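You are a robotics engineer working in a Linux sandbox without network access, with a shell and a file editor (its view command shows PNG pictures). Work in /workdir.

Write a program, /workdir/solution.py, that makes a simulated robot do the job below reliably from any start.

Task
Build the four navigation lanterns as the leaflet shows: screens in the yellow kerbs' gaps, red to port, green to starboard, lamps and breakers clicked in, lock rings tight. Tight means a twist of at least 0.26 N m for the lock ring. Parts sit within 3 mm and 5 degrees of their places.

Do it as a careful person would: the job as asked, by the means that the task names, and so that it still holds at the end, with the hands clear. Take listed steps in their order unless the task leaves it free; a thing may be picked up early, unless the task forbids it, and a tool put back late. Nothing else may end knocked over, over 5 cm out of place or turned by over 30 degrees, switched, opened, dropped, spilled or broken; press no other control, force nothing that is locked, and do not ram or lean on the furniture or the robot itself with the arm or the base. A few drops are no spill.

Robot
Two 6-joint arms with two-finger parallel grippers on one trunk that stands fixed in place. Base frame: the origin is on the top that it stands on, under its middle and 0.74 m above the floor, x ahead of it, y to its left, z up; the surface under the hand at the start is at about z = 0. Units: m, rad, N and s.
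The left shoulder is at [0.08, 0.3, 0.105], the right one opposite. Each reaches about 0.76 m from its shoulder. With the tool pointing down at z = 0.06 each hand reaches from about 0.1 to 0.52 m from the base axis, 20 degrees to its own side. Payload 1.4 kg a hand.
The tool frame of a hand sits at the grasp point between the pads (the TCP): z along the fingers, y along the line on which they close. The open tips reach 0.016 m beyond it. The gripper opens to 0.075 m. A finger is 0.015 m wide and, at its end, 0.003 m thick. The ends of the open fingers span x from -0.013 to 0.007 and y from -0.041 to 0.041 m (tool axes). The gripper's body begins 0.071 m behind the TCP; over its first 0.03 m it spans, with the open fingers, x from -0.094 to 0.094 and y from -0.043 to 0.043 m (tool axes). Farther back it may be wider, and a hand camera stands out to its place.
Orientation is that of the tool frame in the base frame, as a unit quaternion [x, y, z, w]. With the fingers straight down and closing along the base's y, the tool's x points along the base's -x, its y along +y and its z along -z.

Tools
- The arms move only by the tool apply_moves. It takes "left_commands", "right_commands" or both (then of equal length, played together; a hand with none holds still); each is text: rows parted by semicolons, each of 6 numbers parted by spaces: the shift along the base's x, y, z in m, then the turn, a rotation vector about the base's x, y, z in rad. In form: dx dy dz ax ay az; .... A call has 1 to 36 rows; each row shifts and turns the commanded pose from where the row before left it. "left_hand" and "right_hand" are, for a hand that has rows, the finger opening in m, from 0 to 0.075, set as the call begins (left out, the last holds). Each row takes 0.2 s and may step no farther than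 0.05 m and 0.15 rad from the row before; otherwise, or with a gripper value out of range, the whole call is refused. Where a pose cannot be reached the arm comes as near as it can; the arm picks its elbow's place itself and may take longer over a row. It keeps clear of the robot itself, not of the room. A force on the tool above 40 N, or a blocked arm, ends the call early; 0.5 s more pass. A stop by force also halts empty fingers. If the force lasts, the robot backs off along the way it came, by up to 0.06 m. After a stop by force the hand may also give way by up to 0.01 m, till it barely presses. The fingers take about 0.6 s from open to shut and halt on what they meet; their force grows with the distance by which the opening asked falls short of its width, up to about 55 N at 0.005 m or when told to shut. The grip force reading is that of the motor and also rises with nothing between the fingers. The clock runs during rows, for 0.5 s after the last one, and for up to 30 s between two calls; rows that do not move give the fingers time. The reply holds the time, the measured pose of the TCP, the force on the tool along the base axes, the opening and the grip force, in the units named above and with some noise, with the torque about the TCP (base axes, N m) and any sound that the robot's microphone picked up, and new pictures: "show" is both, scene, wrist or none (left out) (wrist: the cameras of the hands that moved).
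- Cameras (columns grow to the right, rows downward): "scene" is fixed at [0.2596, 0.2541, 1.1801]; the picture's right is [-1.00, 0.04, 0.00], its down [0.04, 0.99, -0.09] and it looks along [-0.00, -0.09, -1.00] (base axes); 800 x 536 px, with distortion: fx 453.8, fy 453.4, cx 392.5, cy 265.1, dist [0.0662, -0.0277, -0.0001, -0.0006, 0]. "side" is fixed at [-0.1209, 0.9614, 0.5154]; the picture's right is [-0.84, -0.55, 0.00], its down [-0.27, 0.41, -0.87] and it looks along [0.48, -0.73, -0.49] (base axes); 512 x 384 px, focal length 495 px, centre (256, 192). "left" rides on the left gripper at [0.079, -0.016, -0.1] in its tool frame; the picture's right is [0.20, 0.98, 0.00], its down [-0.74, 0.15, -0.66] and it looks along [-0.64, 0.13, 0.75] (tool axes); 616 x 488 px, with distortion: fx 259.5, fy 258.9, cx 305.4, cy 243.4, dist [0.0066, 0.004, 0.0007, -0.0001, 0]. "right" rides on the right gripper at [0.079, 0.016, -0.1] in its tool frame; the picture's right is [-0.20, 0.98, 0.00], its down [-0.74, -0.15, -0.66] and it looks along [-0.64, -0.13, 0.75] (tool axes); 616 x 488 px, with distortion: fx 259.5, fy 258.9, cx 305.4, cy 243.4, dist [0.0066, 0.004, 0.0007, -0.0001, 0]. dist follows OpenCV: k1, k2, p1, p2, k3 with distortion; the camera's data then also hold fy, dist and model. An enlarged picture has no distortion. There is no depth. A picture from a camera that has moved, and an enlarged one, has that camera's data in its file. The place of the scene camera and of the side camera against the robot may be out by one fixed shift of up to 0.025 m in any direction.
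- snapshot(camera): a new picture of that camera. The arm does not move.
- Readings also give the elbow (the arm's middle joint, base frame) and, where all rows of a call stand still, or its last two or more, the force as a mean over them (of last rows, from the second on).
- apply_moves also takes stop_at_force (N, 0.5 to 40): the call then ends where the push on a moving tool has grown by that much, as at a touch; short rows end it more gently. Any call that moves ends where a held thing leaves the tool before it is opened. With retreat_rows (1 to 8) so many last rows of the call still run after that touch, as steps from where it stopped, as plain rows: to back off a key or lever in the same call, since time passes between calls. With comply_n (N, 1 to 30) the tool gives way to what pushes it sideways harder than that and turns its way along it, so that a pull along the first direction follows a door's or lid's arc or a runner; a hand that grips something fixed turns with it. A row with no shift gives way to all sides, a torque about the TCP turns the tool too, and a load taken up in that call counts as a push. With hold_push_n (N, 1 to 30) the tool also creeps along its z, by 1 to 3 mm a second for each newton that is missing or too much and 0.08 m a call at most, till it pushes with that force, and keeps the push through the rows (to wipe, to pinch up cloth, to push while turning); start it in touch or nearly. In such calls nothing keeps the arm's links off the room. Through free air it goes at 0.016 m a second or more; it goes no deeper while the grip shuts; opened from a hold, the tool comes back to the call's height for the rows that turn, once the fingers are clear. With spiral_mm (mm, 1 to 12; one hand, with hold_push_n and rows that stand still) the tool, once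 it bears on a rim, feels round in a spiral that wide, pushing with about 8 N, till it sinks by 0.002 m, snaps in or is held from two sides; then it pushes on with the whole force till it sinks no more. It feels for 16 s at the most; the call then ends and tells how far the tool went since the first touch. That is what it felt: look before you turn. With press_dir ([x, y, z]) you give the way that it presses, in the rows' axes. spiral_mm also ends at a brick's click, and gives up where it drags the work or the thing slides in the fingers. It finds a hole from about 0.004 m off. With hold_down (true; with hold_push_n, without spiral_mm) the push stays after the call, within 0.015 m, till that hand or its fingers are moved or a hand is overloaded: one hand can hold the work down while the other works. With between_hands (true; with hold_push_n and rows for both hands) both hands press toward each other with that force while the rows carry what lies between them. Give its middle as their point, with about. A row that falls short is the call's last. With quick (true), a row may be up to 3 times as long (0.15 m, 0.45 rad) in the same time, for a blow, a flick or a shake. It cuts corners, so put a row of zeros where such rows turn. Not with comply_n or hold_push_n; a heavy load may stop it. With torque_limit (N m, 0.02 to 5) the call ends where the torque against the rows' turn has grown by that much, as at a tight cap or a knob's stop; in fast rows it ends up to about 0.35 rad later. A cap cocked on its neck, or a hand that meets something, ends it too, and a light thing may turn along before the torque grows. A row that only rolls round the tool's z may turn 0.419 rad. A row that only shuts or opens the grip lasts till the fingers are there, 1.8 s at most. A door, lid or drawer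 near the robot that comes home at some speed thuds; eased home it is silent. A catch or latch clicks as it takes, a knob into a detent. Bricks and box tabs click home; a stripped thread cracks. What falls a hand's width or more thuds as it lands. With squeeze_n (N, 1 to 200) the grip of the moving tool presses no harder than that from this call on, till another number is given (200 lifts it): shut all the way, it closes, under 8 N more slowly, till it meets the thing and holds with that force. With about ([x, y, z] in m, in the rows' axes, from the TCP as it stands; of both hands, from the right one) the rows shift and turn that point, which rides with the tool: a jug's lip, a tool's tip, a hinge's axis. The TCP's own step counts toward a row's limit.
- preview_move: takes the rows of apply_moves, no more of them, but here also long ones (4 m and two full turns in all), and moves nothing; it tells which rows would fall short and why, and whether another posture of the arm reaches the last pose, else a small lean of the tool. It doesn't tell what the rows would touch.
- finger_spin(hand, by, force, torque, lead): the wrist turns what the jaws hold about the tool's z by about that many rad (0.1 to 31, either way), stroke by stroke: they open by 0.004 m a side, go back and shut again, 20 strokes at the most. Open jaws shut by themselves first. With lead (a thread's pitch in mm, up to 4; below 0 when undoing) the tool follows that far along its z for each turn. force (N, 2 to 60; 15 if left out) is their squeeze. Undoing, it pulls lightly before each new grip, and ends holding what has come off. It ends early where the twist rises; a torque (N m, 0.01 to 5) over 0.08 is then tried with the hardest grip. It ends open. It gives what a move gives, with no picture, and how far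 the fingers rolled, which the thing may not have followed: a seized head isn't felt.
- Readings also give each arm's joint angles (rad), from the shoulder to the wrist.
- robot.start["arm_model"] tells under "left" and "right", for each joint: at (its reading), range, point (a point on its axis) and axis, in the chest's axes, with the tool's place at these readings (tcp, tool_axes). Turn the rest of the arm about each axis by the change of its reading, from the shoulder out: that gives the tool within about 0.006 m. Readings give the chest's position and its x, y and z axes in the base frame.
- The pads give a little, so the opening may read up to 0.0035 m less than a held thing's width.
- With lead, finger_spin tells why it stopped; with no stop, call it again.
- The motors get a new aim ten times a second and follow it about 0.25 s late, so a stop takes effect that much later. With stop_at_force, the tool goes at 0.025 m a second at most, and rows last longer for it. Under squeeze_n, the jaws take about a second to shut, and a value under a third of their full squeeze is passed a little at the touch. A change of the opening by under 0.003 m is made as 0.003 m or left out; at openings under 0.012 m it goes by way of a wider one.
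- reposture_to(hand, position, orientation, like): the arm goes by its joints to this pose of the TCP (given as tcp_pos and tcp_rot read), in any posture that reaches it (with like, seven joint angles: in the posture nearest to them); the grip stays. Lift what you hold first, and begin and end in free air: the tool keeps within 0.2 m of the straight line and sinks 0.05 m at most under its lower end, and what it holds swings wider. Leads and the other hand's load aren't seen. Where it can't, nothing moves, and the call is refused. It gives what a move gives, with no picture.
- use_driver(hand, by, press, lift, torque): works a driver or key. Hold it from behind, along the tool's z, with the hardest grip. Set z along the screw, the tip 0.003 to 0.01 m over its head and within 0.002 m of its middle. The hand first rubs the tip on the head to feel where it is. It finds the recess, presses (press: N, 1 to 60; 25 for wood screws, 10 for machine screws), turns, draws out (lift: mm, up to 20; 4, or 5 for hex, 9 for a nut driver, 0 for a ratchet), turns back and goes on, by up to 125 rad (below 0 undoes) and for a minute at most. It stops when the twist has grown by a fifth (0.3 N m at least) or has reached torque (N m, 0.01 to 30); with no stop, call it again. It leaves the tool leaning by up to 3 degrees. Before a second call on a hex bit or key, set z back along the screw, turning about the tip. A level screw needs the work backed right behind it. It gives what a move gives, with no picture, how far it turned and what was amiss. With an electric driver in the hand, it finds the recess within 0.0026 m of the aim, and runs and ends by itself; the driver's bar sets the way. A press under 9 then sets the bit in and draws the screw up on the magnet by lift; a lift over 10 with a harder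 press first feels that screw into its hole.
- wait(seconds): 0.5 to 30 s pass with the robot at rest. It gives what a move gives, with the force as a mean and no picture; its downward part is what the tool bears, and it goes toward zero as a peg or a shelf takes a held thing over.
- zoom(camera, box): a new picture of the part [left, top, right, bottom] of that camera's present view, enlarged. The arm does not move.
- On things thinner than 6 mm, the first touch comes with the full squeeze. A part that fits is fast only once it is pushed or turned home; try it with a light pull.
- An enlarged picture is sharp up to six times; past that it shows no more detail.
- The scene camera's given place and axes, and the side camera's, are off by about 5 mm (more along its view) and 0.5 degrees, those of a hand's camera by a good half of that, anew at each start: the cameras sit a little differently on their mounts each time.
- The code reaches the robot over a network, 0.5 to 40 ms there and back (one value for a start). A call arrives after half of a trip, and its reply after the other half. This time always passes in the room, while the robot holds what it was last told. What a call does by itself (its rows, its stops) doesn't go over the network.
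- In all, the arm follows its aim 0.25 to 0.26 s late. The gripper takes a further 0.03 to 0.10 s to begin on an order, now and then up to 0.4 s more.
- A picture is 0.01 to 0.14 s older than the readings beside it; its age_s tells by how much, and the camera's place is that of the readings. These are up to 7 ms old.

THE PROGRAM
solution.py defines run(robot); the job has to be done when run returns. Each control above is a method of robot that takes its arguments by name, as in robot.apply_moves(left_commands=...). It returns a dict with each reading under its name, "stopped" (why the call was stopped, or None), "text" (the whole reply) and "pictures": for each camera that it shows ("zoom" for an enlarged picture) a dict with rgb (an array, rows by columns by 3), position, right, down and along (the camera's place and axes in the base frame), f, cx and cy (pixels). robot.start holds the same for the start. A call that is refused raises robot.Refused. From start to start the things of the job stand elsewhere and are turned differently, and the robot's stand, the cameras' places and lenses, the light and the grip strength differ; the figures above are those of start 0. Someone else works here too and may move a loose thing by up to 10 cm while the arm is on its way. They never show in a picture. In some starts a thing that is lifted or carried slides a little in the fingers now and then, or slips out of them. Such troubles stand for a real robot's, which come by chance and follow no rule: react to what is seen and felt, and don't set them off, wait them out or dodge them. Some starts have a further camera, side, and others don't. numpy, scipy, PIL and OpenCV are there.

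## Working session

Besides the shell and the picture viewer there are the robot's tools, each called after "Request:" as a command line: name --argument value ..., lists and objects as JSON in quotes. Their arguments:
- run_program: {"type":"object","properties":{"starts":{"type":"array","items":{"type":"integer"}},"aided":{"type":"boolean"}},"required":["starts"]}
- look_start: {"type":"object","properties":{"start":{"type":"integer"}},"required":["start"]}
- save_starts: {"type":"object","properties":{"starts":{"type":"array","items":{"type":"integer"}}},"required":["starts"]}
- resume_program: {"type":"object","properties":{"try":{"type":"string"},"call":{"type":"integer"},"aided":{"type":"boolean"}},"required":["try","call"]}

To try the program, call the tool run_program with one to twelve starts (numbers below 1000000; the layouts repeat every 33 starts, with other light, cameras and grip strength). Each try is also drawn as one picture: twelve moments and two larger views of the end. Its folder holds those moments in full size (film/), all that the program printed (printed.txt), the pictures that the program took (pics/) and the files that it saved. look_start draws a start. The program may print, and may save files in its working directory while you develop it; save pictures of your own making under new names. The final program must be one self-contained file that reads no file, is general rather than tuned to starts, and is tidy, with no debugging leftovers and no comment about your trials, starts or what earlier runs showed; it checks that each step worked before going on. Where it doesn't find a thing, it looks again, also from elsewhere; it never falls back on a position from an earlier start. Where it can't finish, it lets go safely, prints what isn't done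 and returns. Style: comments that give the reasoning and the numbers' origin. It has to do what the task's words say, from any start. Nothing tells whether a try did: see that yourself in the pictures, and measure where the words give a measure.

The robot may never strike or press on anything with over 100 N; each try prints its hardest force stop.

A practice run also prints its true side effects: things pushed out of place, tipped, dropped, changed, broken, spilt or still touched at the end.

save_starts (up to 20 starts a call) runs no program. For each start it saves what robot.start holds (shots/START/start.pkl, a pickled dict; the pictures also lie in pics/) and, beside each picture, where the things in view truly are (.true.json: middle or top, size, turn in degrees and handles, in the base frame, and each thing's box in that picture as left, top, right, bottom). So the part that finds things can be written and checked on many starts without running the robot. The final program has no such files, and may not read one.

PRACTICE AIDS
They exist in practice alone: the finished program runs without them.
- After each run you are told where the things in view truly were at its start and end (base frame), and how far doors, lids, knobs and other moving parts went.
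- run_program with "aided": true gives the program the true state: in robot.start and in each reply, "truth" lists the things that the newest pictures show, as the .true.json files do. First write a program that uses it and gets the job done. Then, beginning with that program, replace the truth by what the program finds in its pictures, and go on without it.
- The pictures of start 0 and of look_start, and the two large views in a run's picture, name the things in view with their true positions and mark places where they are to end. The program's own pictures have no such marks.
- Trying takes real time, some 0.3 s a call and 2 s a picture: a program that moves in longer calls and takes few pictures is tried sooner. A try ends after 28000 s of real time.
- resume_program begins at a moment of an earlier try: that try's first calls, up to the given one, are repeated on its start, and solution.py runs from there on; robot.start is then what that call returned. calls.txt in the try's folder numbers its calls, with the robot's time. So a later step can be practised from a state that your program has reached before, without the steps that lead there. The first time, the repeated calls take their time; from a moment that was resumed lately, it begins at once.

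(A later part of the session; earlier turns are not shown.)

```bash
cd /workdir && cat src/a_base.py src/d_arm.py
```

```text
"""Builds the four navigation lanterns in the leaflet's order: lamps, screens, lenses, lock rings, breakers.

The arms' readings are some millimetres and degrees off, and the fits leave under a millimetre of play. So every
pose comes from fitting a wire model to the edges in a picture: the scene camera finds the bar and the parts,
views of the bar calibrate each arm, and before each fit the hand's camera sees the held part and its seat together.

Poses are 4 x 4 matrices, in metres. The world frame is the base frame as the scene camera sees it, with z = 0 on
the bench.
"""
import itertools

import cv2
import numpy as np
from scipy.optimize import least_squares
from scipy.spatial.transform import Rotation

MM = 1e-3
DEG = np.pi / 180
UP = np.array([0.0, 0.0, 1.0])


class Trouble(Exception):
    """A step did not work; the caller may look again and repeat it."""


class NoWay(Trouble):
    """A move was not begun."""


class Stopped(Trouble):
    """A move ended early."""


# ------------------------------------------------------------------------------------------------------- poses

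def shift(x=0.0, y=0.0, z=0.0):
    T = np.eye(4)
    T[:3, 3] = x, y, z
    return T


def turn(axis, angle):
    """A turn about the x (0), y (1) or z (2) axis; an array of angles gives an array of turns."""
    T = np.zeros(np.shape(angle) + (4, 4))
    i, j = (axis + 1) % 3, (axis + 2) % 3
    T[..., axis, axis] = T[..., 3, 3] = 1
    T[..., i, i] = T[..., j, j] = np.cos(angle)
    T[..., j, i] = np.sin(angle)
    T[..., i, j] = -T[..., j, i]
    return T


def pose_of(six):
    """The pose with a shift six[:3] and a rotation vector six[3:]."""
    T = shift(*six[:3])
    T[:3, :3] = cv2.Rodrigues(np.array(six[3:], float))[0]
    return T


def six_of(T):
    return np.r_[T[:3, 3], Rotation.from_matrix(T[:3, :3]).as_rotvec()]


def inv(T):
    return np.linalg.inv(T)


def carry(T, points):
    """Points given in the frame T, in the outer frame; an array of frames carries them once each."""
    points = np.asarray(points)
    return points @ np.swapaxes(T[..., :3, :3], -1, -2) + (T[..., None, :3, 3] if points.ndim > 1 else T[..., :3, 3])


def step_between(A, B):
    """Shift and rotation vector, along the outer axes, that take pose A to pose B."""
    return np.r_[B[:3, 3] - A[:3, 3], Rotation.from_matrix(B[:3, :3] @ A[:3, :3].T).as_rotvec()]


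def stepped(T, six):
    S = pose_of(np.r_[0, 0, 0, six[3:]]) @ T
    S[..., :3, 3] = T[..., :3, 3] + six[:3]
    return S


def raised(T, height):
    return shift(z=height) @ T


def line_between(A, B, pace):
    """Poses from A (left out) to B, `pace` metres apart; a turn counts by its arc 0.15 m from the axis."""
    step = step_between(A, B)
    count = 1 + int(max(np.linalg.norm(step[:3]), 0.15 * np.linalg.norm(step[3:])) / pace)
    return [stepped(A, step * (k + 1) / count) for k in range(count)]


def unit(v):
    return v / np.maximum(np.linalg.norm(v, axis=-1, keepdims=True), 1e-12)


def wrap(angle):
    return (angle + np.pi) % (2 * np.pi) - np.pi


def heading_of(v):
    return np.arctan2(v[..., 1], v[..., 0])


def lean_of(T):
    """The angle between a pose's z axis and the vertical."""
    return np.arccos(np.clip(T[..., 2, 2], -1, 1))


# -------------------------------------------------------------------------------------------------- kinematics
# Both arms are the same chain (lengths and limits from robot.start["arm_model"]): yaw, three parallel pitch
# joints, a sideways tilt and a roll. The TCP lies 44 mm beside the roll axis. All functions also take arrays.

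FOOT = {'left': np.array([0.06, 0.3, 0.0]), 'right': np.array([0.06, -0.3, 0.0])}
SHOULDER_OUT, SHOULDER_UP = 0.02, 0.105
UPPER_ARM, FOREARM, FOREARM_BEND, WRIST_LINK = 0.264, np.hypot(0.245, 0.06), np.arctan2(0.06, 0.245), 0.074
WRIST_IN_TOOL = np.array([-0.044, 0.0, -0.1662])
JOINT_LOW = np.array([-2.583, -1.536, 0.035, -1.536, -1.536, -2.059]) + 0.033  # the joints stop short of their ranges
JOINT_HIGH = np.array([2.583, 2.059, 3.054, 1.536, 1.536, 2.059]) - 0.033
DOWN = np.diag([-1.0, 1.0, -1.0, 1.0])


def pitch_of(q):
    return q[..., 1:4].sum(axis=-1) - np.pi


def link_points(q):
    """Shoulder, elbow, wrist pitch joint and wrist centre, from the arm's foot."""
    upper, fore, pitch = q[..., 1], q[..., 1] + q[..., 2] - np.pi / 2 - FOREARM_BEND, pitch_of(q)
    out = np.stack([SHOULDER_OUT + 0 * upper, UPPER_ARM * np.sin(upper), FOREARM * np.cos(fore),
                    -WRIST_LINK * np.sin(pitch)], axis=-1).cumsum(axis=-1)
    up = np.stack([SHOULDER_UP + 0 * upper, UPPER_ARM * np.cos(upper), -FOREARM * np.sin(fore),
                   -WRIST_LINK * np.cos(pitch)], axis=-1).cumsum(axis=-1)
    return np.stack([out * np.cos(q[..., :1]), out * np.sin(q[..., :1]), up], axis=-1)


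def forward(q):
    """The tool's pose from the arm's foot."""
    T = turn(2, q[..., 0]) @ turn(1, pitch_of(q)) @ turn(0, q[..., 4]) @ turn(2, q[..., 5]) @ DOWN
    T[..., :3, 3] = link_points(q)[..., 3, :] - T[..., :3, :3] @ WRIST_IN_TOOL
    return T


def arm_plane_joints(out, up, pitch):
    """The three pitch joints, elbow up, for a wrist centre at (out, up); NaN where the arm is too short."""
    out, up = out - SHOULDER_OUT + WRIST_LINK * np.sin(pitch), up - SHOULDER_UP + WRIST_LINK * np.cos(pitch)
    span = np.hypot(out, up)
    most = UPPER_ARM + FOREARM - 1e-6  # noise may put a stretched arm's reading a little beyond that
    span = np.where((span > 0.03) & (span < most + 5 * MM), np.minimum(span, most), np.nan)
    shoulder = np.arctan2(out, up) - np.arccos((UPPER_ARM ** 2 + span ** 2 - FOREARM ** 2) / (2 * UPPER_ARM * span))
    elbow = np.pi + FOREARM_BEND - np.arccos((UPPER_ARM ** 2 + FOREARM ** 2 - span ** 2) / (2 * UPPER_ARM * FOREARM))
    return shoulder, elbow, pitch + np.pi - shoulder - elbow


def inverse(T):
    """The joint angles for a tool pose from the arm's foot."""
    wrist = carry(T, WRIST_IN_TOOL)
    yaw = heading_of(wrist)
    M = turn(2, -yaw) @ T @ DOWN
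    pitch, roll = np.arctan2(M[..., 0, 2], M[..., 2, 2]), np.arctan2(M[..., 1, 0], M[..., 1, 1])
    in_plane = arm_plane_joints(np.hypot(wrist[..., 0], wrist[..., 1]), wrist[..., 2], pitch)
    return np.stack([yaw, *in_plane, -np.arcsin(np.clip(M[..., 1, 2], -1, 1)), roll], axis=-1)


def slack_of(q):
    """How far (rad) a posture is from the nearest joint limit and from a stretched elbow; below 0 if beyond."""
    slack = np.minimum(q - JOINT_LOW, JOINT_HIGH - q).min(axis=-1)
    return np.nan_to_num(np.minimum(slack, (q[..., 2] - FOREARM_BEND - 0.3) / 3), nan=-1.0)


def sag_levers(q):
    """How far (m, level) the weight beyond each joint hangs out from it; the links sag in proportion."""
    in_plane = q * [0, 1, 1, 1, 1, 1]
    shoulder, elbow, knuckle, _ = np.moveaxis(link_points(in_plane)[..., 0], -1, 0)
    out, aside, _ = np.moveaxis(carry(forward(in_plane), [-0.035, 0.0, -0.11]), -1, 0)
    return np.stack([0 * out, knuckle - shoulder, out - elbow, out - knuckle, -aside * np.cos(pitch_of(q)), 0 * out],
                    axis=-1)


def joint_distance(a, b):
    """A measure (rad) of how far the tool turns and travels between two postures."""
    change = b - a
    return max(np.linalg.norm([change[0], change[1:4].sum(), change[4], change[5]]), 1.5 * np.abs(change[:3]).max())


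def joint_path(postures, pace):
    """Postures about `pace` apart along straight lines through the given ones."""
    legs = [np.linspace(a, b, 2 + int(joint_distance(a, b) / pace))[1:] for a, b in zip(postures, postures[1:])]
    return np.vstack([postures[0], *legs])


# ---------------------------------------------------------------------------------------------------- the arms

class Rig:
    """The robot and its latest readings."""

    def __init__(self, robot):
        self.robot, self.readings = robot, dict(robot.start)
        self.snapped = False  # whether the microphone has heard a part click home

    def call(self, control, **arguments):
        reply = getattr(self.robot, control)(**arguments)
        self.readings.update(reply)
        self.snapped |= any(line.startswith('heard') and 'snap' in line for line in reply['text'].splitlines())
        if DEBUG: heard(reply)
        return reply

    def picture(self, camera, box=None):
        if box is None:
            return View(self.call('snapshot', camera=camera)['pictures'][camera], camera)
        return View(self.call('zoom', camera=camera, box=[int(round(edge)) for edge in box])['pictures']['zoom'], camera)


def zoom_box(view, points, least):
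    """A box of the picture's own proportions round some points, at least 1/`least` of the picture wide."""
    pixels = view.project(points)
    low, high = pixels.min(axis=0), pixels.max(axis=0)
    size = view.size * np.clip(((high - low) / view.size).max() * 1.25, 1 / least, 1)
    corner = np.clip((low + high - size) / 2, 0, view.size - size)
    return np.r_[corner, corner + size]


FOLDED = np.array([-0.7, 2.3, 0.9, 0, 0])  # all joints but the first: the fingers 0.21 m out and 0.14 m up
UNFOLDED = np.array([0.25, 1.45, 1.15, 0, 0])  # 0.33 m out and as high, with the elbow ahead of the foot
JOINT_STIFFNESS = np.array([80, 80, 80, 40, 40, 15])  # N m/rad, from the motors' torques against their lags


class Arm:
    """One arm with a model of how its readings err. Poses handed in and out are true poses in the world."""

    # The model: joint offsets, sag (rad a metre of lever), the foot's pose, the camera's pose about the fingertips.
    OFFSETS, SAG, STAND, CAMERA = slice(0, 6), slice(6, 12), slice(12, 18), slice(18, 24)
    USUAL = np.r_[np.zeros(6), 0, 0.04, 0.03, 0.15, 0.15, 0, np.zeros(12)]
    SPREAD = np.r_[np.array([1, 1.5, 1.5, 3, 2, 2]) * DEG, 1e-4, 0.02, 0.03, 0.06, 0.06, 1e-4,
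                   [15 * MM] * 3, 0.4 * DEG, 0.4 * DEG, 1 * DEG, [0.3 * MM] * 3, [0.4 * DEG] * 3]
    TIPS = shift(z=0.016)
    ROW_SHIFT, ROW_TURN = 0.045, 0.14  # a little under what one row may step

    def __init__(self, rig, side):
        self.rig, self.side, self.other = rig, side, None
        self.errors = self.USUAL.copy()
        self.sightings = []  # read joint angles, and the camera's true pose at them
        self.rest = np.zeros(6)  # what the latest sighting adds to the model, till the arm travels on
        self.take_reading()
        self.aim = self.reading  # the commanded pose
        self.lead = np.zeros(6)  # how far the joints' aims have to lie beyond their goals, against friction
        self.opening = FULLY_OPEN
        self.held = None  # a Hold
        self.parked = self.turned_out(0.4)
        self.shunned = []  # tool poses that the robot refused, or at which a grip failed
        self.whole_view = View(rig.readings['pictures'][side])
        self.given_mount = inv(shift(*FOOT[side]) @ self.aim) @ self.whole_view.pose
        self.mount = self.given_mount

    def turned_out(self, angle, posture=FOLDED):
        return np.r_[angle * np.sign(FOOT[self.side][1]), posture]

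    def read(self, name):
        return self.rig.readings[f'{self.side}_{name}']

    def take_reading(self):
        """Notes the tool's pose from the arm's foot, as the motors tell it."""
        self.reading = shift(*(self.read('tcp_pos') - FOOT[self.side]))
        self.reading[:3, :3] = Rotation.from_quat(self.read('tcp_rot')).as_matrix()

    def joints(self):
        return inverse(self.reading)

    def stand(self, errors=None):
        return shift(*FOOT[self.side]) @ pose_of((self.errors if errors is None else errors)[self.STAND])

    def tool_at(self, q, errors=None):
        errors = self.errors if errors is None else errors
        return self.stand(errors) @ forward(q + errors[self.OFFSETS] + errors[self.SAG] * sag_levers(q))

    def camera_in_tool(self, errors=None):
        errors = self.errors if errors is None else errors
        return self.TIPS @ pose_of(errors[self.CAMERA]) @ inv(self.TIPS) @ self.mount

    def tool(self):
        return stepped(self.tool_at(self.joints()), self.rest)

    def joints_for(self, T):
        """The readings at which the tool truly has the pose T; NaN if the arm is too short."""
        true = inverse(inv(self.stand()) @ stepped(T, -self.rest))
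        q = true - self.errors[self.OFFSETS]
        for _ in range(2):
            q = true - self.errors[self.OFFSETS] - self.errors[self.SAG] * sag_levers(q)
        return q

    # ---- looking

    def look(self, points=None, most=4.0):
        """A picture from the hand: the whole view, or up to `most` times enlarged round some points."""
        box = None
        if points is not None:
            self.whole_view.pose = self.tool() @ self.camera_in_tool()
            box = zoom_box(self.whole_view, points, most)
        view = self.rig.picture(self.side, box)
        self.reading = shift(*-FOOT[self.side]) @ view.pose @ inv(self.given_mount)  # the arm may have crept on
        view.joints = self.joints()
        view.opening = self.read('gripper_width')
        self.place_view(view)
        return view

    def place_view(self, view):
        view.tool = stepped(self.tool_at(view.joints), self.rest)
        view.pose = view.tool @ self.camera_in_tool()

    def cover_hand(self, view, with_load=True):
        for piece in finger_pieces(view.opening):
            view.cover(carry(view.tool, piece), 3)
        if self.held and with_load:
            view.cover(carry(view.tool @ self.held.pose, self.held.shape.hull), 5)

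    def cover_body(self, view, q):
        """Marks the whole arm in some posture, and its foot plate, in another camera's view."""
        foot = self.stand()
        joints = [foot[:3, 3], *carry(foot, link_points(q))]
        for ends in zip(joints, joints[1:]):
            view.cover_balls(ends, 0.062)
        hand = carry(self.tool_at(q), HAND_BALLS[self.side][:, :3] + HAND_BALLS[self.side][:, 4:] * [0, self.opening, 0])
        view.cover_balls([*hand[:-4], *joints[-1] + 0.04 * np.r_[np.eye(3), -np.eye(3)]], 0.022)
        view.cover_balls(hand[-4:], 0.03)
        view.cover_balls(carry(foot, Block(72, 200, 0, 20).hull()), 0.012)

    def find_fingertips(self, views):
        """Corrects the camera's place on the hand from pictures of the open fingers."""
        tips = OpenFingertips()
        for view in views:
            view.pose = self.given_mount
        fits = [fit_pose(views, tips, slid(view, np.eye(4), best_shift(view, tips, np.eye(4), 9 * MM)[1], PAD, False),
                         self.TIPS, [5 * MM] * 3 + [0.2 * DEG] * 3, np.array([3, 2, 1, 0.5, 0.5]) * MM, expected=np.eye(4))
                for view in views]
        fit = max(fits, key=lambda fit: fit.support)
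        if DEBUG: note('tips', views[-1], tips, fit, np.eye(4), frame=self.TIPS, keep=len(views) in (1, 4))
        if fit.support > 0.55:  # one finger alone, which does not tell how far away it is, gives 0.5 at the most
            self.mount = inv(fit.pose) @ self.given_mount
        return fit.support > 0.55

    def learn(self, view, camera):
        """Refits the model with the camera's true pose at a picture."""
        self.sightings.append((view.joints, camera))
        ahead = shift(z=0.15)  # the bar is about this far from the camera; there the fits are good to 0.4 mm
        scale = np.r_[[0.4 * MM] * 3, [0.2 * DEG] * 3]

        def misfit(x):
            errors = self.USUAL + x * self.SPREAD
            eye = self.camera_in_tool(errors) @ ahead
            return np.concatenate([step_between(self.tool_at(q, errors) @ eye, seen @ ahead) / scale
                                   for q, seen in self.sightings] + [x])

        x = least_squares(misfit, (self.errors - self.USUAL) / self.SPREAD, loss='soft_l1', f_scale=2, max_nfev=8).x
        self.errors = self.USUAL + x * self.SPREAD
        self.take_sighting(view, camera)

    def take_sighting(self, view, camera):
        self.rest = step_between(self.tool_at(view.joints), camera @ inv(self.camera_in_tool()))
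        self.place_view(view)

    # ---- moving

    def commands(self, rows):
        return {f'{self.side}_commands': ';'.join(' '.join(f'{value:.6f}' for value in row) for row in rows)}

    def may_swing(self, goals):
        """Whether the robot, which keeps clear of itself by its own rules, would go through these postures."""
        path = joint_path([inverse(self.aim), *goals], 0.06)
        poses = forward(path[np.linspace(0, len(path) - 1, min(len(path), 37)).round().astype(int)])
        rows = [step_between(A, B) for A, B in zip(poses, poses[1:])]
        try:
            return 'fall short' not in self.rig.robot.preview_move(**self.commands(rows))['text']
        except self.rig.robot.Refused:
            return False

    def send(self, postures, pause=0, opening=None, **options):
        """Commands a path of postures, then `pause` rows at rest."""
        postures, rows = np.reshape(postures, (-1, 6)), []
        if np.isnan(postures).any():
            raise NoWay(f'the {self.side} arm does not reach that far')
        for aim in forward(np.clip(postures, JOINT_LOW - 0.015, JOINT_HIGH + 0.015)):
            step = step_between(self.aim, aim)
            count = 1 + int(max(np.linalg.norm(step[:3]) / self.ROW_SHIFT, np.linalg.norm(step[3:]) / self.ROW_TURN))
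            rows += [step / count] * count
            self.aim = aim
        rows += [np.zeros(6)] * pause
        if opening is not None:
            self.opening = options[f'{self.side}_hand'] = float(np.clip(opening, 0, FULLY_OPEN))
        for first in range(0, len(rows), 36):
            reply = self.rig.call('apply_moves', **self.commands(rows[first:first + 36]), **options)
            self.take_reading()
            if reply['stopped'] or 'out of reach' in reply['text']:
                self.aim, self.lead = self.reading, np.zeros(6)
                raise Stopped(f'the {self.side} arm stopped: {reply["stopped"] or "out of reach"}')

    def track_aim(self):
        """Corrects what is taken for the commanded pose by the reading of an arm at rest in free air.

        Rows are steps, and the robot drops what it can't reach of one. Friction accounts for a lag of up to 5 mm and
        0.7 degrees and averages out; the rest shows that the command has gone astray. Gives whether there is any.
        """
        lag, usual = step_between(self.aim, self.reading), np.repeat([5 * MM, 0.7 * DEG], 3)
        astray = lag - np.clip(lag, -usual, usual)
        if DEBUG and astray.any(): print('   lag', self.side, s6(lag))
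        self.aim = stepped(self.aim, 0.2 * lag + 0.8 * astray)
        return bool((np.abs(astray) > usual / 2).any())

    def follow(self, poses, **options):
        """One row, or more if it is far, to each pose."""
        self.send(self.joints_for(np.reshape(poses, (-1, 4, 4))) + self.lead, **options)

    def swing(self, goals, **options):
        """Goes straight in the joints' space through some sets of joint angles."""
        self.rest, self.lead = np.zeros(6), np.zeros(6)
        self.send(joint_path([inverse(self.aim), *goals], 0.13)[1:], pause=1, **options)
        if self.track_aim():
            self.send(goals[-1], pause=1)

    def learn_lag(self, q, share):
        self.lead = np.clip(self.lead + share * (q - self.joints()), -2.5 * DEG, 2.5 * DEG)

    def settle(self, T, tolerance, tries=4, **options):
        """Brings the tool to T in spite of friction and play, by always creeping up to it from the same side.

        That side is above, so the pitch joints lag just as they will on the way down from here.
        """
        q = self.joints_for(T)
        run_up = 2 * (q - self.joints_for(raised(T, -2.5 * MM))) + np.array([0.6, 0, 0, 0, 0.7, 1.0]) * DEG
        if not self.lead.any():  # friction holds a joint back by 0.2 degrees
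            self.lead = -0.2 * DEG * np.clip(np.nan_to_num(run_up) / (0.5 * DEG), -1, 1)
        for _ in range(tries):
            self.send([q + self.lead + share * run_up for share in (1, 1, 0.7, 0.45, 0.25, 0.1, 0, 0)], **options)
            miss = step_between(self.tool(), T)
            if np.hypot(*miss[:2]) < tolerance and abs(miss[2]) < 2 * tolerance:
                break
            self.learn_lag(q, 0.8)

    def glide(self, start, end):
        """Goes straight down, and learns from where it arrives how the joints lag. Gives the height that is left."""
        self.follow(line_between(start, end, 6 * MM), pause=1)
        left = self.height_over(end)
        if left < 4 * MM:  # friction doesn't hold the tool back farther than that; something else does
            self.learn_lag(self.joints_for(end), 0.9)
        return left

    def descend(self, T, rise, **options):
        """Settles over T and goes straight down to it. Gives the height that is left."""
        over, near = raised(T, rise), raised(T, 12 * MM)
        self.follow(line_between(self.tool(), over, 0.02)[:-1], pause=0)
        self.settle(over, 1.5 * MM, tries=3, **options)
        if self.glide(over, near) < 8 * MM:
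            self.follow(line_between(near, T, 4 * MM), pause=1)
        return self.height_over(T)

    def lift(self, height):
        """Goes straight up, as far as the arm can; the joints' lag changes sides, which costs about 6 mm."""
        top = raised(self.tool(), height + 6 * MM)
        for _ in range(2):
            way = [T for T in line_between(self.tool(), top, 0.01) if slack_of(self.joints_for(T)) > -0.01]
            self.follow(way, pause=1)
            if not way or self.height_over(way[-1]) > -12 * MM or not self.track_aim():
                break

    def height_over(self, T):
        return self.tool()[2, 3] - T[2, 3]

    def push(self, poses, forces):
        """Pushes with one force (N, a vector) after another from some poses: each joint is aimed off by its share."""
        q = self.joints_for(np.array(poses))
        levers = (forward(q[..., None, :] + 1e-5 * np.eye(6)) - forward(q)[..., None, :, :])[..., :3, 3] / 1e-5
        self.send(q + self.lead + (levers * np.array(forces)[:, None]).sum(axis=-1) / JOINT_STIFFNESS)

    def still_holds(self):
        """Whether the part is still between the fingers; if not, it is forgotten."""
        if self.held and self.read('gripper_width') < 0.6 * self.held.width:
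            self.held = None
        return self.held is not None

    def set_fingers(self, opening, squeeze=None):
        options = {} if squeeze is None else {'squeeze_n': squeeze}
        self.send([], pause=3, opening=opening, **options)
        return self.read('gripper_width')
```

```bash
cd /workdir && cat src/e_plan.py
```

```text
# ------------------------------------------------------------------------------------------- ways to hold a part

def free_opening(width, spare=14 * MM):
    """The opening at which the fingers pass a part with room to spare."""
    return min(width + spare, FULLY_OPEN)


def grip_table(rows):
    """Grips as an array of records, from rows of pinch, height (mm), lean (degrees), spare opening (mm) and doubt.

    A pinch is a frame on the part's underside, its y along the line on which the fingers close, a width and a doubt.
    The tool may lean about that line by any angle: over a standing part it leans little, over a lying one by about
    a right angle. Half of that serves both, and so stands a lying part up. The doubt adds to a grip's cost.
    """
    return np.rec.array([(raised(frame, height * MM) @ turn(1, -lean * DEG) @ DOWN @ shift(*-PAD), width,
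                          free_opening(width, spare * MM), doubt + more)
                         for (frame, width, doubt), height, lean, spare, more in rows],
                        dtype=[('pose', float, (4, 4)), ('width', float), ('opening', float), ('doubt', float)])


def pinch(width, heading=0.0, doubt=0.0):
    return turn(2, heading * DEG), width * MM, doubt


class Kind:
    """A kind of part: its shape, the turns that leave it looking the same, how it can rest and how it is held."""

    LEANS = (0, 6, 14, 24, 35, 45, 52, 65, 78, 90, 105, 120, 135, 155, 180, -8, -20, -33, -40, -45, -50, -60, -75, -90,
             -105, -120, -135, -155)

    def __init__(self, name, shape, pinches, heights, symmetries, rests, squeeze, stands=(), odd=()):
        """`heights` (mm): where the pads go when the hand comes from the part's top, side and bottom."""
        self.name, self.shape, self.symmetries, self.rests, self.squeeze = name, shape, symmetries, rests, squeeze
        self.round, self.stands = len(symmetries) > 2, list(stands)
        self.grips = grip_table((one, np.interp(abs(lean), [0, 45, 90, 135, 180], heights), lean, 14, 0)
                                for one, lean in itertools.product(pinches, self.LEANS))
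        # Less sure grips, for a part that is hemmed in or far off: near its ends, or with the fingers barely open.
        top = shape.height / MM - 5
        self.odd_grips = grip_table([*odd, *((one, height, lean, spare, 11 / spare) for one, height, lean, spare in
                                             itertools.product(pinches, np.linspace(min(heights) - 2, top, 4),
                                                               range(-180, 180, 5), (14, 7)))])
        if not self.round:  # one that lies flat leaves the fingers' corners no room, unless they stay a little higher
            self.odd_grips = np.r_[self.odd_grips, grip_table(
                (one, shape.middle[2] / MM, lean, 14, 1.5) for one, lean in itertools.product(
                    [(frame @ shift(x * MM), *rest) for frame, *rest in pinches for x in (-4.5, -3, 3, 4.5)],
                    range(-180, 180, 15)))].view(np.recarray)


def resting(shape, T):
    """A shape turned by T, with its middle over the origin and its lowest point on the bench."""
    x, y, _ = carry(T, shape.middle)
    return shift(-x, -y, -carry(T, shape.hull)[:, 2].min()) @ T


SPINS = turn(2, np.arange(0, 360, 15) * DEG)
ON_SIDE, ON_HEAD = turn(1, np.pi / 2), turn(1, np.pi)


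def short_grips(width, heights):
    """Grips for a round part at the end of the reach: the tips stop up to 8 mm short of its middle, where friction
    still keeps it from slipping out."""
    return [((shift(-short * MM), (width - short / 6) * MM, 0), height, lean, 16, short / 4)
            for short, height, lean in itertools.product((6, 10, 14), heights, range(30, 67, 2))]


def screen_kind(name, shape):
    """A screen is held across its outside wherever both touching lines fit on the pads, or else by its wall's top."""
    tube, pinches, by_wall = shape.solids[0], [], []
    for frame in turn(2, np.arange(0, 360, 12) * DEG):
        along, across = frame[:3, :2].T
        sides = heading_of(np.array([-across, across]))
        first, second = carry(turn(2, np.clip(sides, -tube.half, tube.half)), [tube.outer, 0, 0])
        skew = abs((second - first) @ along)
        if skew < 5 * MM:  # the more skew they are, the sooner a pad slides off the wall's end
            pinches.append((shift(*(first + second) / 2) @ frame, (second - first) @ across, skew / (4 * MM)))
        for side in sides[np.abs(sides) < tube.half - 30 * DEG]:
            middle = shift(*carry(turn(2, side), [tube.inner, 0, 0])) @ frame  # a flat finger bridges the wall's curve
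            by_wall += [((middle @ shift(0.07 * MM * lean), 7 * MM, 2), 31, lean, 13, 0) for lean in range(-55, 56, 5)]
    return Kind(name, shape, pinches, (24, 24, 18, 12, 12), np.array([np.eye(4), shift(z=shape.height) @ turn(0, np.pi)]),
                [resting(shape, T) for T in (np.eye(4), ON_SIDE, inv(ON_SIDE))], 15, odd=by_wall)


LAMPS = Kind('lamp', LAMP, [pinch(18)], (28, 33, 27, 22, 22), SPINS,
             [resting(LAMP, T) for T in (ON_SIDE, np.eye(4), ON_HEAD)], 30,
             odd=[((turn(0, side * np.pi / 2), LAMP.height, 0), 21, lean, spare, 7 / spare)  # end to end
                  for side, lean, spare in itertools.product((-1, 1), (0, 5, 10), (14, 7))]
             + [((turn(0, skew * DEG), 18 * MM, 0), height, lean, 8 + abs(skew) / 2, abs(skew) / 8)  # askew
                for skew, height, lean in itertools.product((-42, -32, -23, 23, 32, 42), (22, 34), range(-150, 151, 6))])
SCREENS = [screen_kind('wide screen', WIDE_SCREEN), screen_kind('narrow screen', NARROW_SCREEN),
           screen_kind('medium screen', MEDIUM_SCREEN)]
# A lens on its side rests on its flange and its top rim, 3.8 degrees from level.
LENSES = Kind('lens', LENS, [pinch(42)], (32, 35, 27, 18, 18), SPINS,
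              [resting(LENS, T) for T in (np.eye(4), turn(1, 93.8 * DEG), ON_HEAD)], 20, odd=short_grips(42, (32, 38, 44)))
RINGS = Kind('lock ring', RING, [pinch(58)], (7, 8, 7, 7, 7), SPINS,
             [resting(RING, T) for T in (np.eye(4), ON_SIDE, ON_HEAD)], 25, odd=short_grips(58, (8, 11)))
BREAKERS = Kind('breaker', BREAKER, [pinch(20), pinch(8, 90, 0.2)], (24, 26, 22, 18, 18), SPINS[::12],
                [resting(BREAKER, T) for T in (ON_SIDE, turn(0, np.pi / 2), ON_HEAD)], 40, stands=[shift(z=5.4 * MM)])


class Part:
    def __init__(self, kind, colour, pose, score=1.0):
        self.kind, self.shape, self.colour, self.pose = kind, kind.shape, colour, pose
        self.score = score  # how sure the sighting of it was, up to 1
        self.built = False

    def middle(self):
        return carry(self.pose, self.shape.middle)

    def __str__(self):
        return f'{self.colour} {self.kind.name}'.strip()


class Hold:
    """A part in the fingers: its pose in the tool's frame, and the opening that the grip showed."""

    def __init__(self, part, pose, width):
        self.part, self.shape, self.pose, self.width = part, part.shape, pose, width


# ---------------------------------------------------------------------------------------------------- clearance

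class Prism:
    """An obstacle: a box in its own frame, with its outline widened all round by a radius."""

    def __init__(self, pose, half_x, half_y, radius, bottom, top):
        self.pose, self.inverse = pose, inv(pose)
        self.half, self.radius = np.array([half_x, half_y, (top - bottom) / 2]), radius
        self.middle = np.array([0.0, 0.0, (top + bottom) / 2])

    def distance(self, P):
        beyond = np.abs(P @ self.inverse[:3, :3].T + (self.inverse[:3, 3] - self.middle)) - self.half
        aside = np.maximum(beyond[..., :2], 0)
        aside = np.hypot(aside[..., 0], aside[..., 1]) + np.minimum(beyond[..., :2].max(axis=-1), 0) - self.radius
        above = beyond[..., 2]
        return np.hypot(np.maximum(aside, 0), np.maximum(above, 0)) + np.minimum(np.maximum(aside, above), 0)


def post(x, y, radius, top):
    return Prism(shift(x, y), 0, 0, radius, -0.05, top)


def prism_round(shape, pose):
    """The obstacle that a part makes."""
    half = np.ptp(shape.hull, axis=0) / 2
    radius = 0 if shape is BREAKER else half[:2].min()
    return Prism(pose @ shift(*shape.middle[:2]), half[0] - radius, half[1] - radius, radius, 0, shape.height)


def clearance(centres, radii, obstacles):
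    """The least gap between some obstacles and each set of balls; beyond 3 cm it isn't worked out."""
    gap = np.full(len(centres), 0.03)
    if len(centres):
        anchor = centres[0]
        spread = np.linalg.norm(centres - anchor, axis=-1).max(axis=0) + radii
        for obstacle in obstacles:
            near = obstacle.distance(anchor) < spread + 0.03
            if near.any():
                gap = np.minimum(gap, (obstacle.distance(centres[:, near]) - radii[near]).min(axis=1))
    return gap


def rod(a, b, radius):
    """The obstacle that a link between two points makes."""
    along = unit(b - a)
    pose = shift(*a) @ turn(2, heading_of(along)) @ turn(1, np.arccos(along[2]))
    return Prism(pose, 0, 0, radius, -radius, np.linalg.norm(b - a) + radius)


def body_balls(arm, q, tools, openings):
    """Centres and radii of balls that outline an arm in some postures; the last eight are its two long links."""
    hand = HAND_BALLS[arm.side]
    centres = carry(tools, hand[:, :3]) + (tools[:, None, :3, 1] * hand[:, 4:] * np.reshape(openings, (-1, 1, 1)))
    joints = carry(arm.stand(), link_points(q))
    links = [joints[:, k] + share * (joints[:, k + 1] - joints[:, k]) for k in (0, 1) for share in (0.25, 0.5, 0.75, 1)]
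    return np.concatenate([centres, np.stack(links, axis=1)], axis=1), np.r_[hand[:, 3], [0.045] * len(links)]


MAST = np.array([(0, 0, 0), (-0.18, 0, 0.56)])  # it leans back from between the arms; sizes from pictures


def trunk_of(arm):
    return shift(*(arm.stand()[:3, 3] + arm.other.stand()[:3, 3]) / 2 - [FOOT[arm.side][0], 0, 0])


def robot_stand(arm):
    """The mast with its foot, and the arms' foot plates."""
    trunk = trunk_of(arm)
    return [rod(*carry(trunk, MAST), 0.025), post(*trunk[:2, 3], 0.055, 0.08),
            *(Prism(one.stand(), 0.036, 0.1, 0, -0.05, 0.02) for one in (arm, arm.other))]


def robot_gap(arm, centres, radii):
    """The gap, up to 6 cm, from an arm's balls to the stand, the parked arm, and its own shoulder and upper arm.

    The robot keeps clear of itself by its own model, and refuses rows at which this gap is under 5 to 25 mm. That
    model lacks the hand's camera.
    """
    other, hand = arm.other, centres[:, :-8]
    joints = [other.stand()[:3, 3], *carry(other.stand(), link_points(other.parked)), other.tool_at(other.parked)[:3, 3]]
    gap = np.minimum(clearance(centres, radii + 0.03, robot_stand(arm) + [rod(a, b, 0.055) for a, b in zip(joints, joints[1:])]),
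                     clearance(hand, radii[:-8] + 0.03, [post(*arm.stand()[:2, 3], 0.04, 0.14)]))
    from_elbow, down = hand - centres[:, -5:-4], unit(centres[:, -8:-7] - centres[:, -5:-4])
    beside = from_elbow - np.clip((from_elbow * down).sum(axis=-1, keepdims=True), 0, UPPER_ARM) * down
    return np.minimum(0.03 + gap, (np.linalg.norm(beside, axis=-1) - radii[:-8] - 0.033).min(axis=1, initial=1))


# ------------------------------------------------------------------------------------------------------ planning

def grip_costs(arm, tools, openings, rise, obstacles, on_bar, lenient=False):
    """How awkward some tool poses are for an arm that has to rise straight from them; inf where it can't.

    A plan keeps margins; `lenient` lets a grip that has come out a little different use them up.
    """
    lean, cost = np.pi - lean_of(tools), np.full(tools.shape[:-2], np.inf)
    slant = np.abs(tools[..., 2, 1]) * (np.asarray(openings) > 0)  # open fingers have to close on a level line
    fit = (lean < ((51 if on_bar else 75) + 8 * lenient) * DEG) & (slant < 0.28 + 0.1 * lenient)
    q, q_over = arm.joints_for(tools[fit]), arm.joints_for(raised(tools[fit], rise))
    slack = np.minimum(slack_of(q), slack_of(q_over))
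    reached = slack > (0.1 if lenient else 1.2) * DEG
    fit[fit] = reached
    tools, openings = tools[fit], np.broadcast_to(openings, fit.shape)[fit]
    centres, radii = body_balls(arm, q[reached], tools, openings)
    above = centres[..., 2] - radii
    tips, rest = above[:, :16].min(axis=1), above[:, 16:].min(axis=1)  # only the fingers' ends may skim the bench
    body_gap = clearance(centres[:, 36:], radii[36:], obstacles)  # from 0.03 m behind the tips on
    gap = np.min([clearance(centres[:, :36], radii[:36], obstacles), body_gap, rest, 3 * tips], axis=0)
    own_gap = np.minimum(robot_gap(arm, centres, radii),
                         robot_gap(arm, *body_balls(arm, q_over[reached], raised(tools, rise), FULLY_OPEN)))
    failures = sum((np.linalg.norm(tools[:, :3, 3] - T[:3, 3], axis=1) < 0.02)
                   & ((tools[:, :3, :3] * T[:3, :3]).sum(axis=(1, 2)) > 1 + 2 * np.cos(22 * DEG)) for T in arm.shunned)
    # Each term is about 1 where it begins to matter: a 45 degree lean, a 5 mm gap, 3 degrees from a limit.
    # At a seat a lean matters more: a part that is held from the side tips in the fingers when it meets a rim.
    leaning = (lean[fit] / (45 * DEG)) ** 2 + on_bar * ((lean[fit] / (26 * DEG)) ** 2 + (lean[fit] / (28 * DEG)) ** 6)
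    cost[fit] = np.where((gap > (-3 if lenient else 2.5) * MM) & (own_gap > 0),
                         leaning + (5 * MM / np.maximum(gap, MM / 2)) ** 2 + (not on_bar) * (12 * MM / np.maximum(body_gap, 4 * MM)) ** 2
                         + (3 * DEG / slack[reached]) ** 2 + np.maximum(4 - own_gap / 0.01, 0) ** 2 + 20 * failures
                         + 8 * slant[fit] + 0.1 * q[reached, 5] ** 2, np.inf)
    return cost


class Place:
    """A pose for a part, the height to which it is lifted straight from there, and how the arms can hold it so."""

    def __init__(self, pose, rise, on_bar=False):
        self.pose, self.rise, self.on_bar = pose, rise, on_bar
        self.grips = self.costs = self.tools = None  # for each arm and grip: the cost, and the best of the alike tool poses

    def rate(self, kind, grips, arms, obstacles):
        tools = (self.pose @ kind.symmetries)[None] @ grips.pose[:, None]
        costs = np.array([grip_costs(arm, tools, grips.opening[:, None], self.rise, obstacles, self.on_bar) for arm in arms])
        self.grips, self.tools = grips, tools[np.arange(len(tools)), costs.argmin(axis=-1)]
        self.costs = costs.min(axis=-1) + (4 if self.on_bar else 1) * grips.doubt
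        return self


class Transfer:
    """The best way to take a part from one place to another in one grip."""

    EFFORT, PER_METRE = 6.0, 4.0  # of one more grip and of carrying, in the units of a grip's cost

    def __init__(self, start, end):
        costs = start.costs + end.costs
        self.arm, _ = best = np.unravel_index(costs.argmin(), costs.shape)
        self.start, self.end, self.grip = start, end, start.grips[best[1]]
        self.takes = start.tools[best]  # the tool's pose
        if DEBUG: self.puts = end.tools[best]
        self.cost = costs.min() + self.EFFORT + self.PER_METRE * np.linalg.norm(end.pose[:3, 3] - start.pose[:3, 3])


def cost_of(route):
    return sum(transfer.cost for transfer in route)


def cheapest_route(start, goal, relays):
    """The transfers that bring a part to its goal, by way of up to three relay places."""
    best = {place: [Transfer(start, place)] for place in [goal] + relays}
    for _ in range(3):
        reached = [place for place in relays if np.isfinite(cost_of(best[place]))]
        if reached:
            so_far = np.array([cost_of(best[place]) + place.costs.ravel() for place in reached])
            spots = np.array([place.pose[:3, 3] for place in reached])
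            for place in [goal] + relays:
                carrying = Transfer.PER_METRE * np.linalg.norm(spots - place.pose[:3, 3], axis=1)
                via = reached[((so_far + place.costs.ravel()).min(axis=1) + carrying).argmin()]
                best[place] = min(best[place], best[via] + [Transfer(via, place)], key=cost_of)
    return best[goal]


def lifted_joints(q, height, most_out=1.0):
    """A posture with the wrist raised and perhaps drawn in; the hand swings outward where the wrist demands it."""
    wrist = link_points(q)[3]
    for swing, inward in itertools.product(np.arange(0, 1.6, 0.05), np.arange(0, 0.12, 0.02)):
        out = np.clip(np.hypot(wrist[0], wrist[1]) - inward, min(0.2, np.hypot(wrist[0], wrist[1])), most_out)
        lifted = np.r_[q[0], arm_plane_joints(out, wrist[2] + height, pitch_of(q) - swing), q[4:]]
        if slack_of(lifted) > min(slack_of(q), 2 * DEG) - 1e-6:
            return lifted
    return q


def path_gap(arm, postures, obstacles):
    """The least gap along a path, less what its ends already lack; 12 mm or more counts as free."""
    q = joint_path(postures, 0.04)
    tools = arm.tool_at(q)
    centres, radii = body_balls(arm, q, tools, arm.held.width if arm.held else arm.opening)
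    if arm.held:
        load = carry(tools @ arm.held.pose, arm.held.shape.hull[::2])
        centres, radii = np.concatenate([load, centres], axis=1), np.r_[np.zeros(load.shape[1]), radii]
    gap = np.concatenate([np.minimum(clearance(some, radii, obstacles), robot_gap(arm, some, radii) - 0.01)
                          for some in np.array_split(centres, 6) if len(some)])
    gap = np.minimum(gap, (centres[..., 2] - radii).min(axis=1))
    way = np.r_[0, np.linalg.norm(np.diff(centres, axis=0), axis=-1).max(axis=1).cumsum()]
    allowed = np.minimum(gap[0] - MM + 0.1 * way, gap[-1] - MM + 0.1 * (way[-1] - way))
    return (gap + np.maximum(12 * MM - allowed, 0)).min()


def paths_to(arm, goal):
    """Ways to a posture, low ones first, so that a slip falls least; the last ones draw the hand well in."""
    start = arm.joints()
    yield [start, goal]
    for most_out, height in itertools.product((1.0, 0.28, 0.18), (0.02, 0.04, 0.07, 0.11, 0.16)):
        (up, down), inner = ([lifted_joints(q, height, out) for q in (start, goal)] for out in (1.0, most_out))
        if most_out < 1:
            yield [start, up, *inner, down, goal]
        yield [start, *inner, goal]
    for height, lead in itertools.product((0.04, 0.1), (0, 1)):
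        up, down = lifted_joints(start, height), lifted_joints(goal, height)
        yield [start, up, np.r_[up[0], down[1:]] if lead else np.r_[down[0], up[1:]], down, goal]
        yield [start, up, *[np.r_[q[0], FOLDED] for q in (up, down)][lead:], down, goal]


def free_path(arm, goal, obstacles, beyond=()):
    """Postures that lead to `goal` clear of everything. The robot also has to allow the postures `beyond` it."""
    tight = []
    for path in paths_to(arm, goal):
        gap = path_gap(arm, path, obstacles)
        if gap >= 12 * MM and arm.may_swing([*path[1:], *beyond]):
            return path[1:]
        if 5 * MM < gap < 12 * MM:
            tight.append((gap, path[1:]))
    for _, path in sorted(tight, key=lambda one: -one[0]):
        if arm.may_swing([*path, *beyond]):
            return path
    raise NoWay(f'the {arm.side} arm has no free way there')
```

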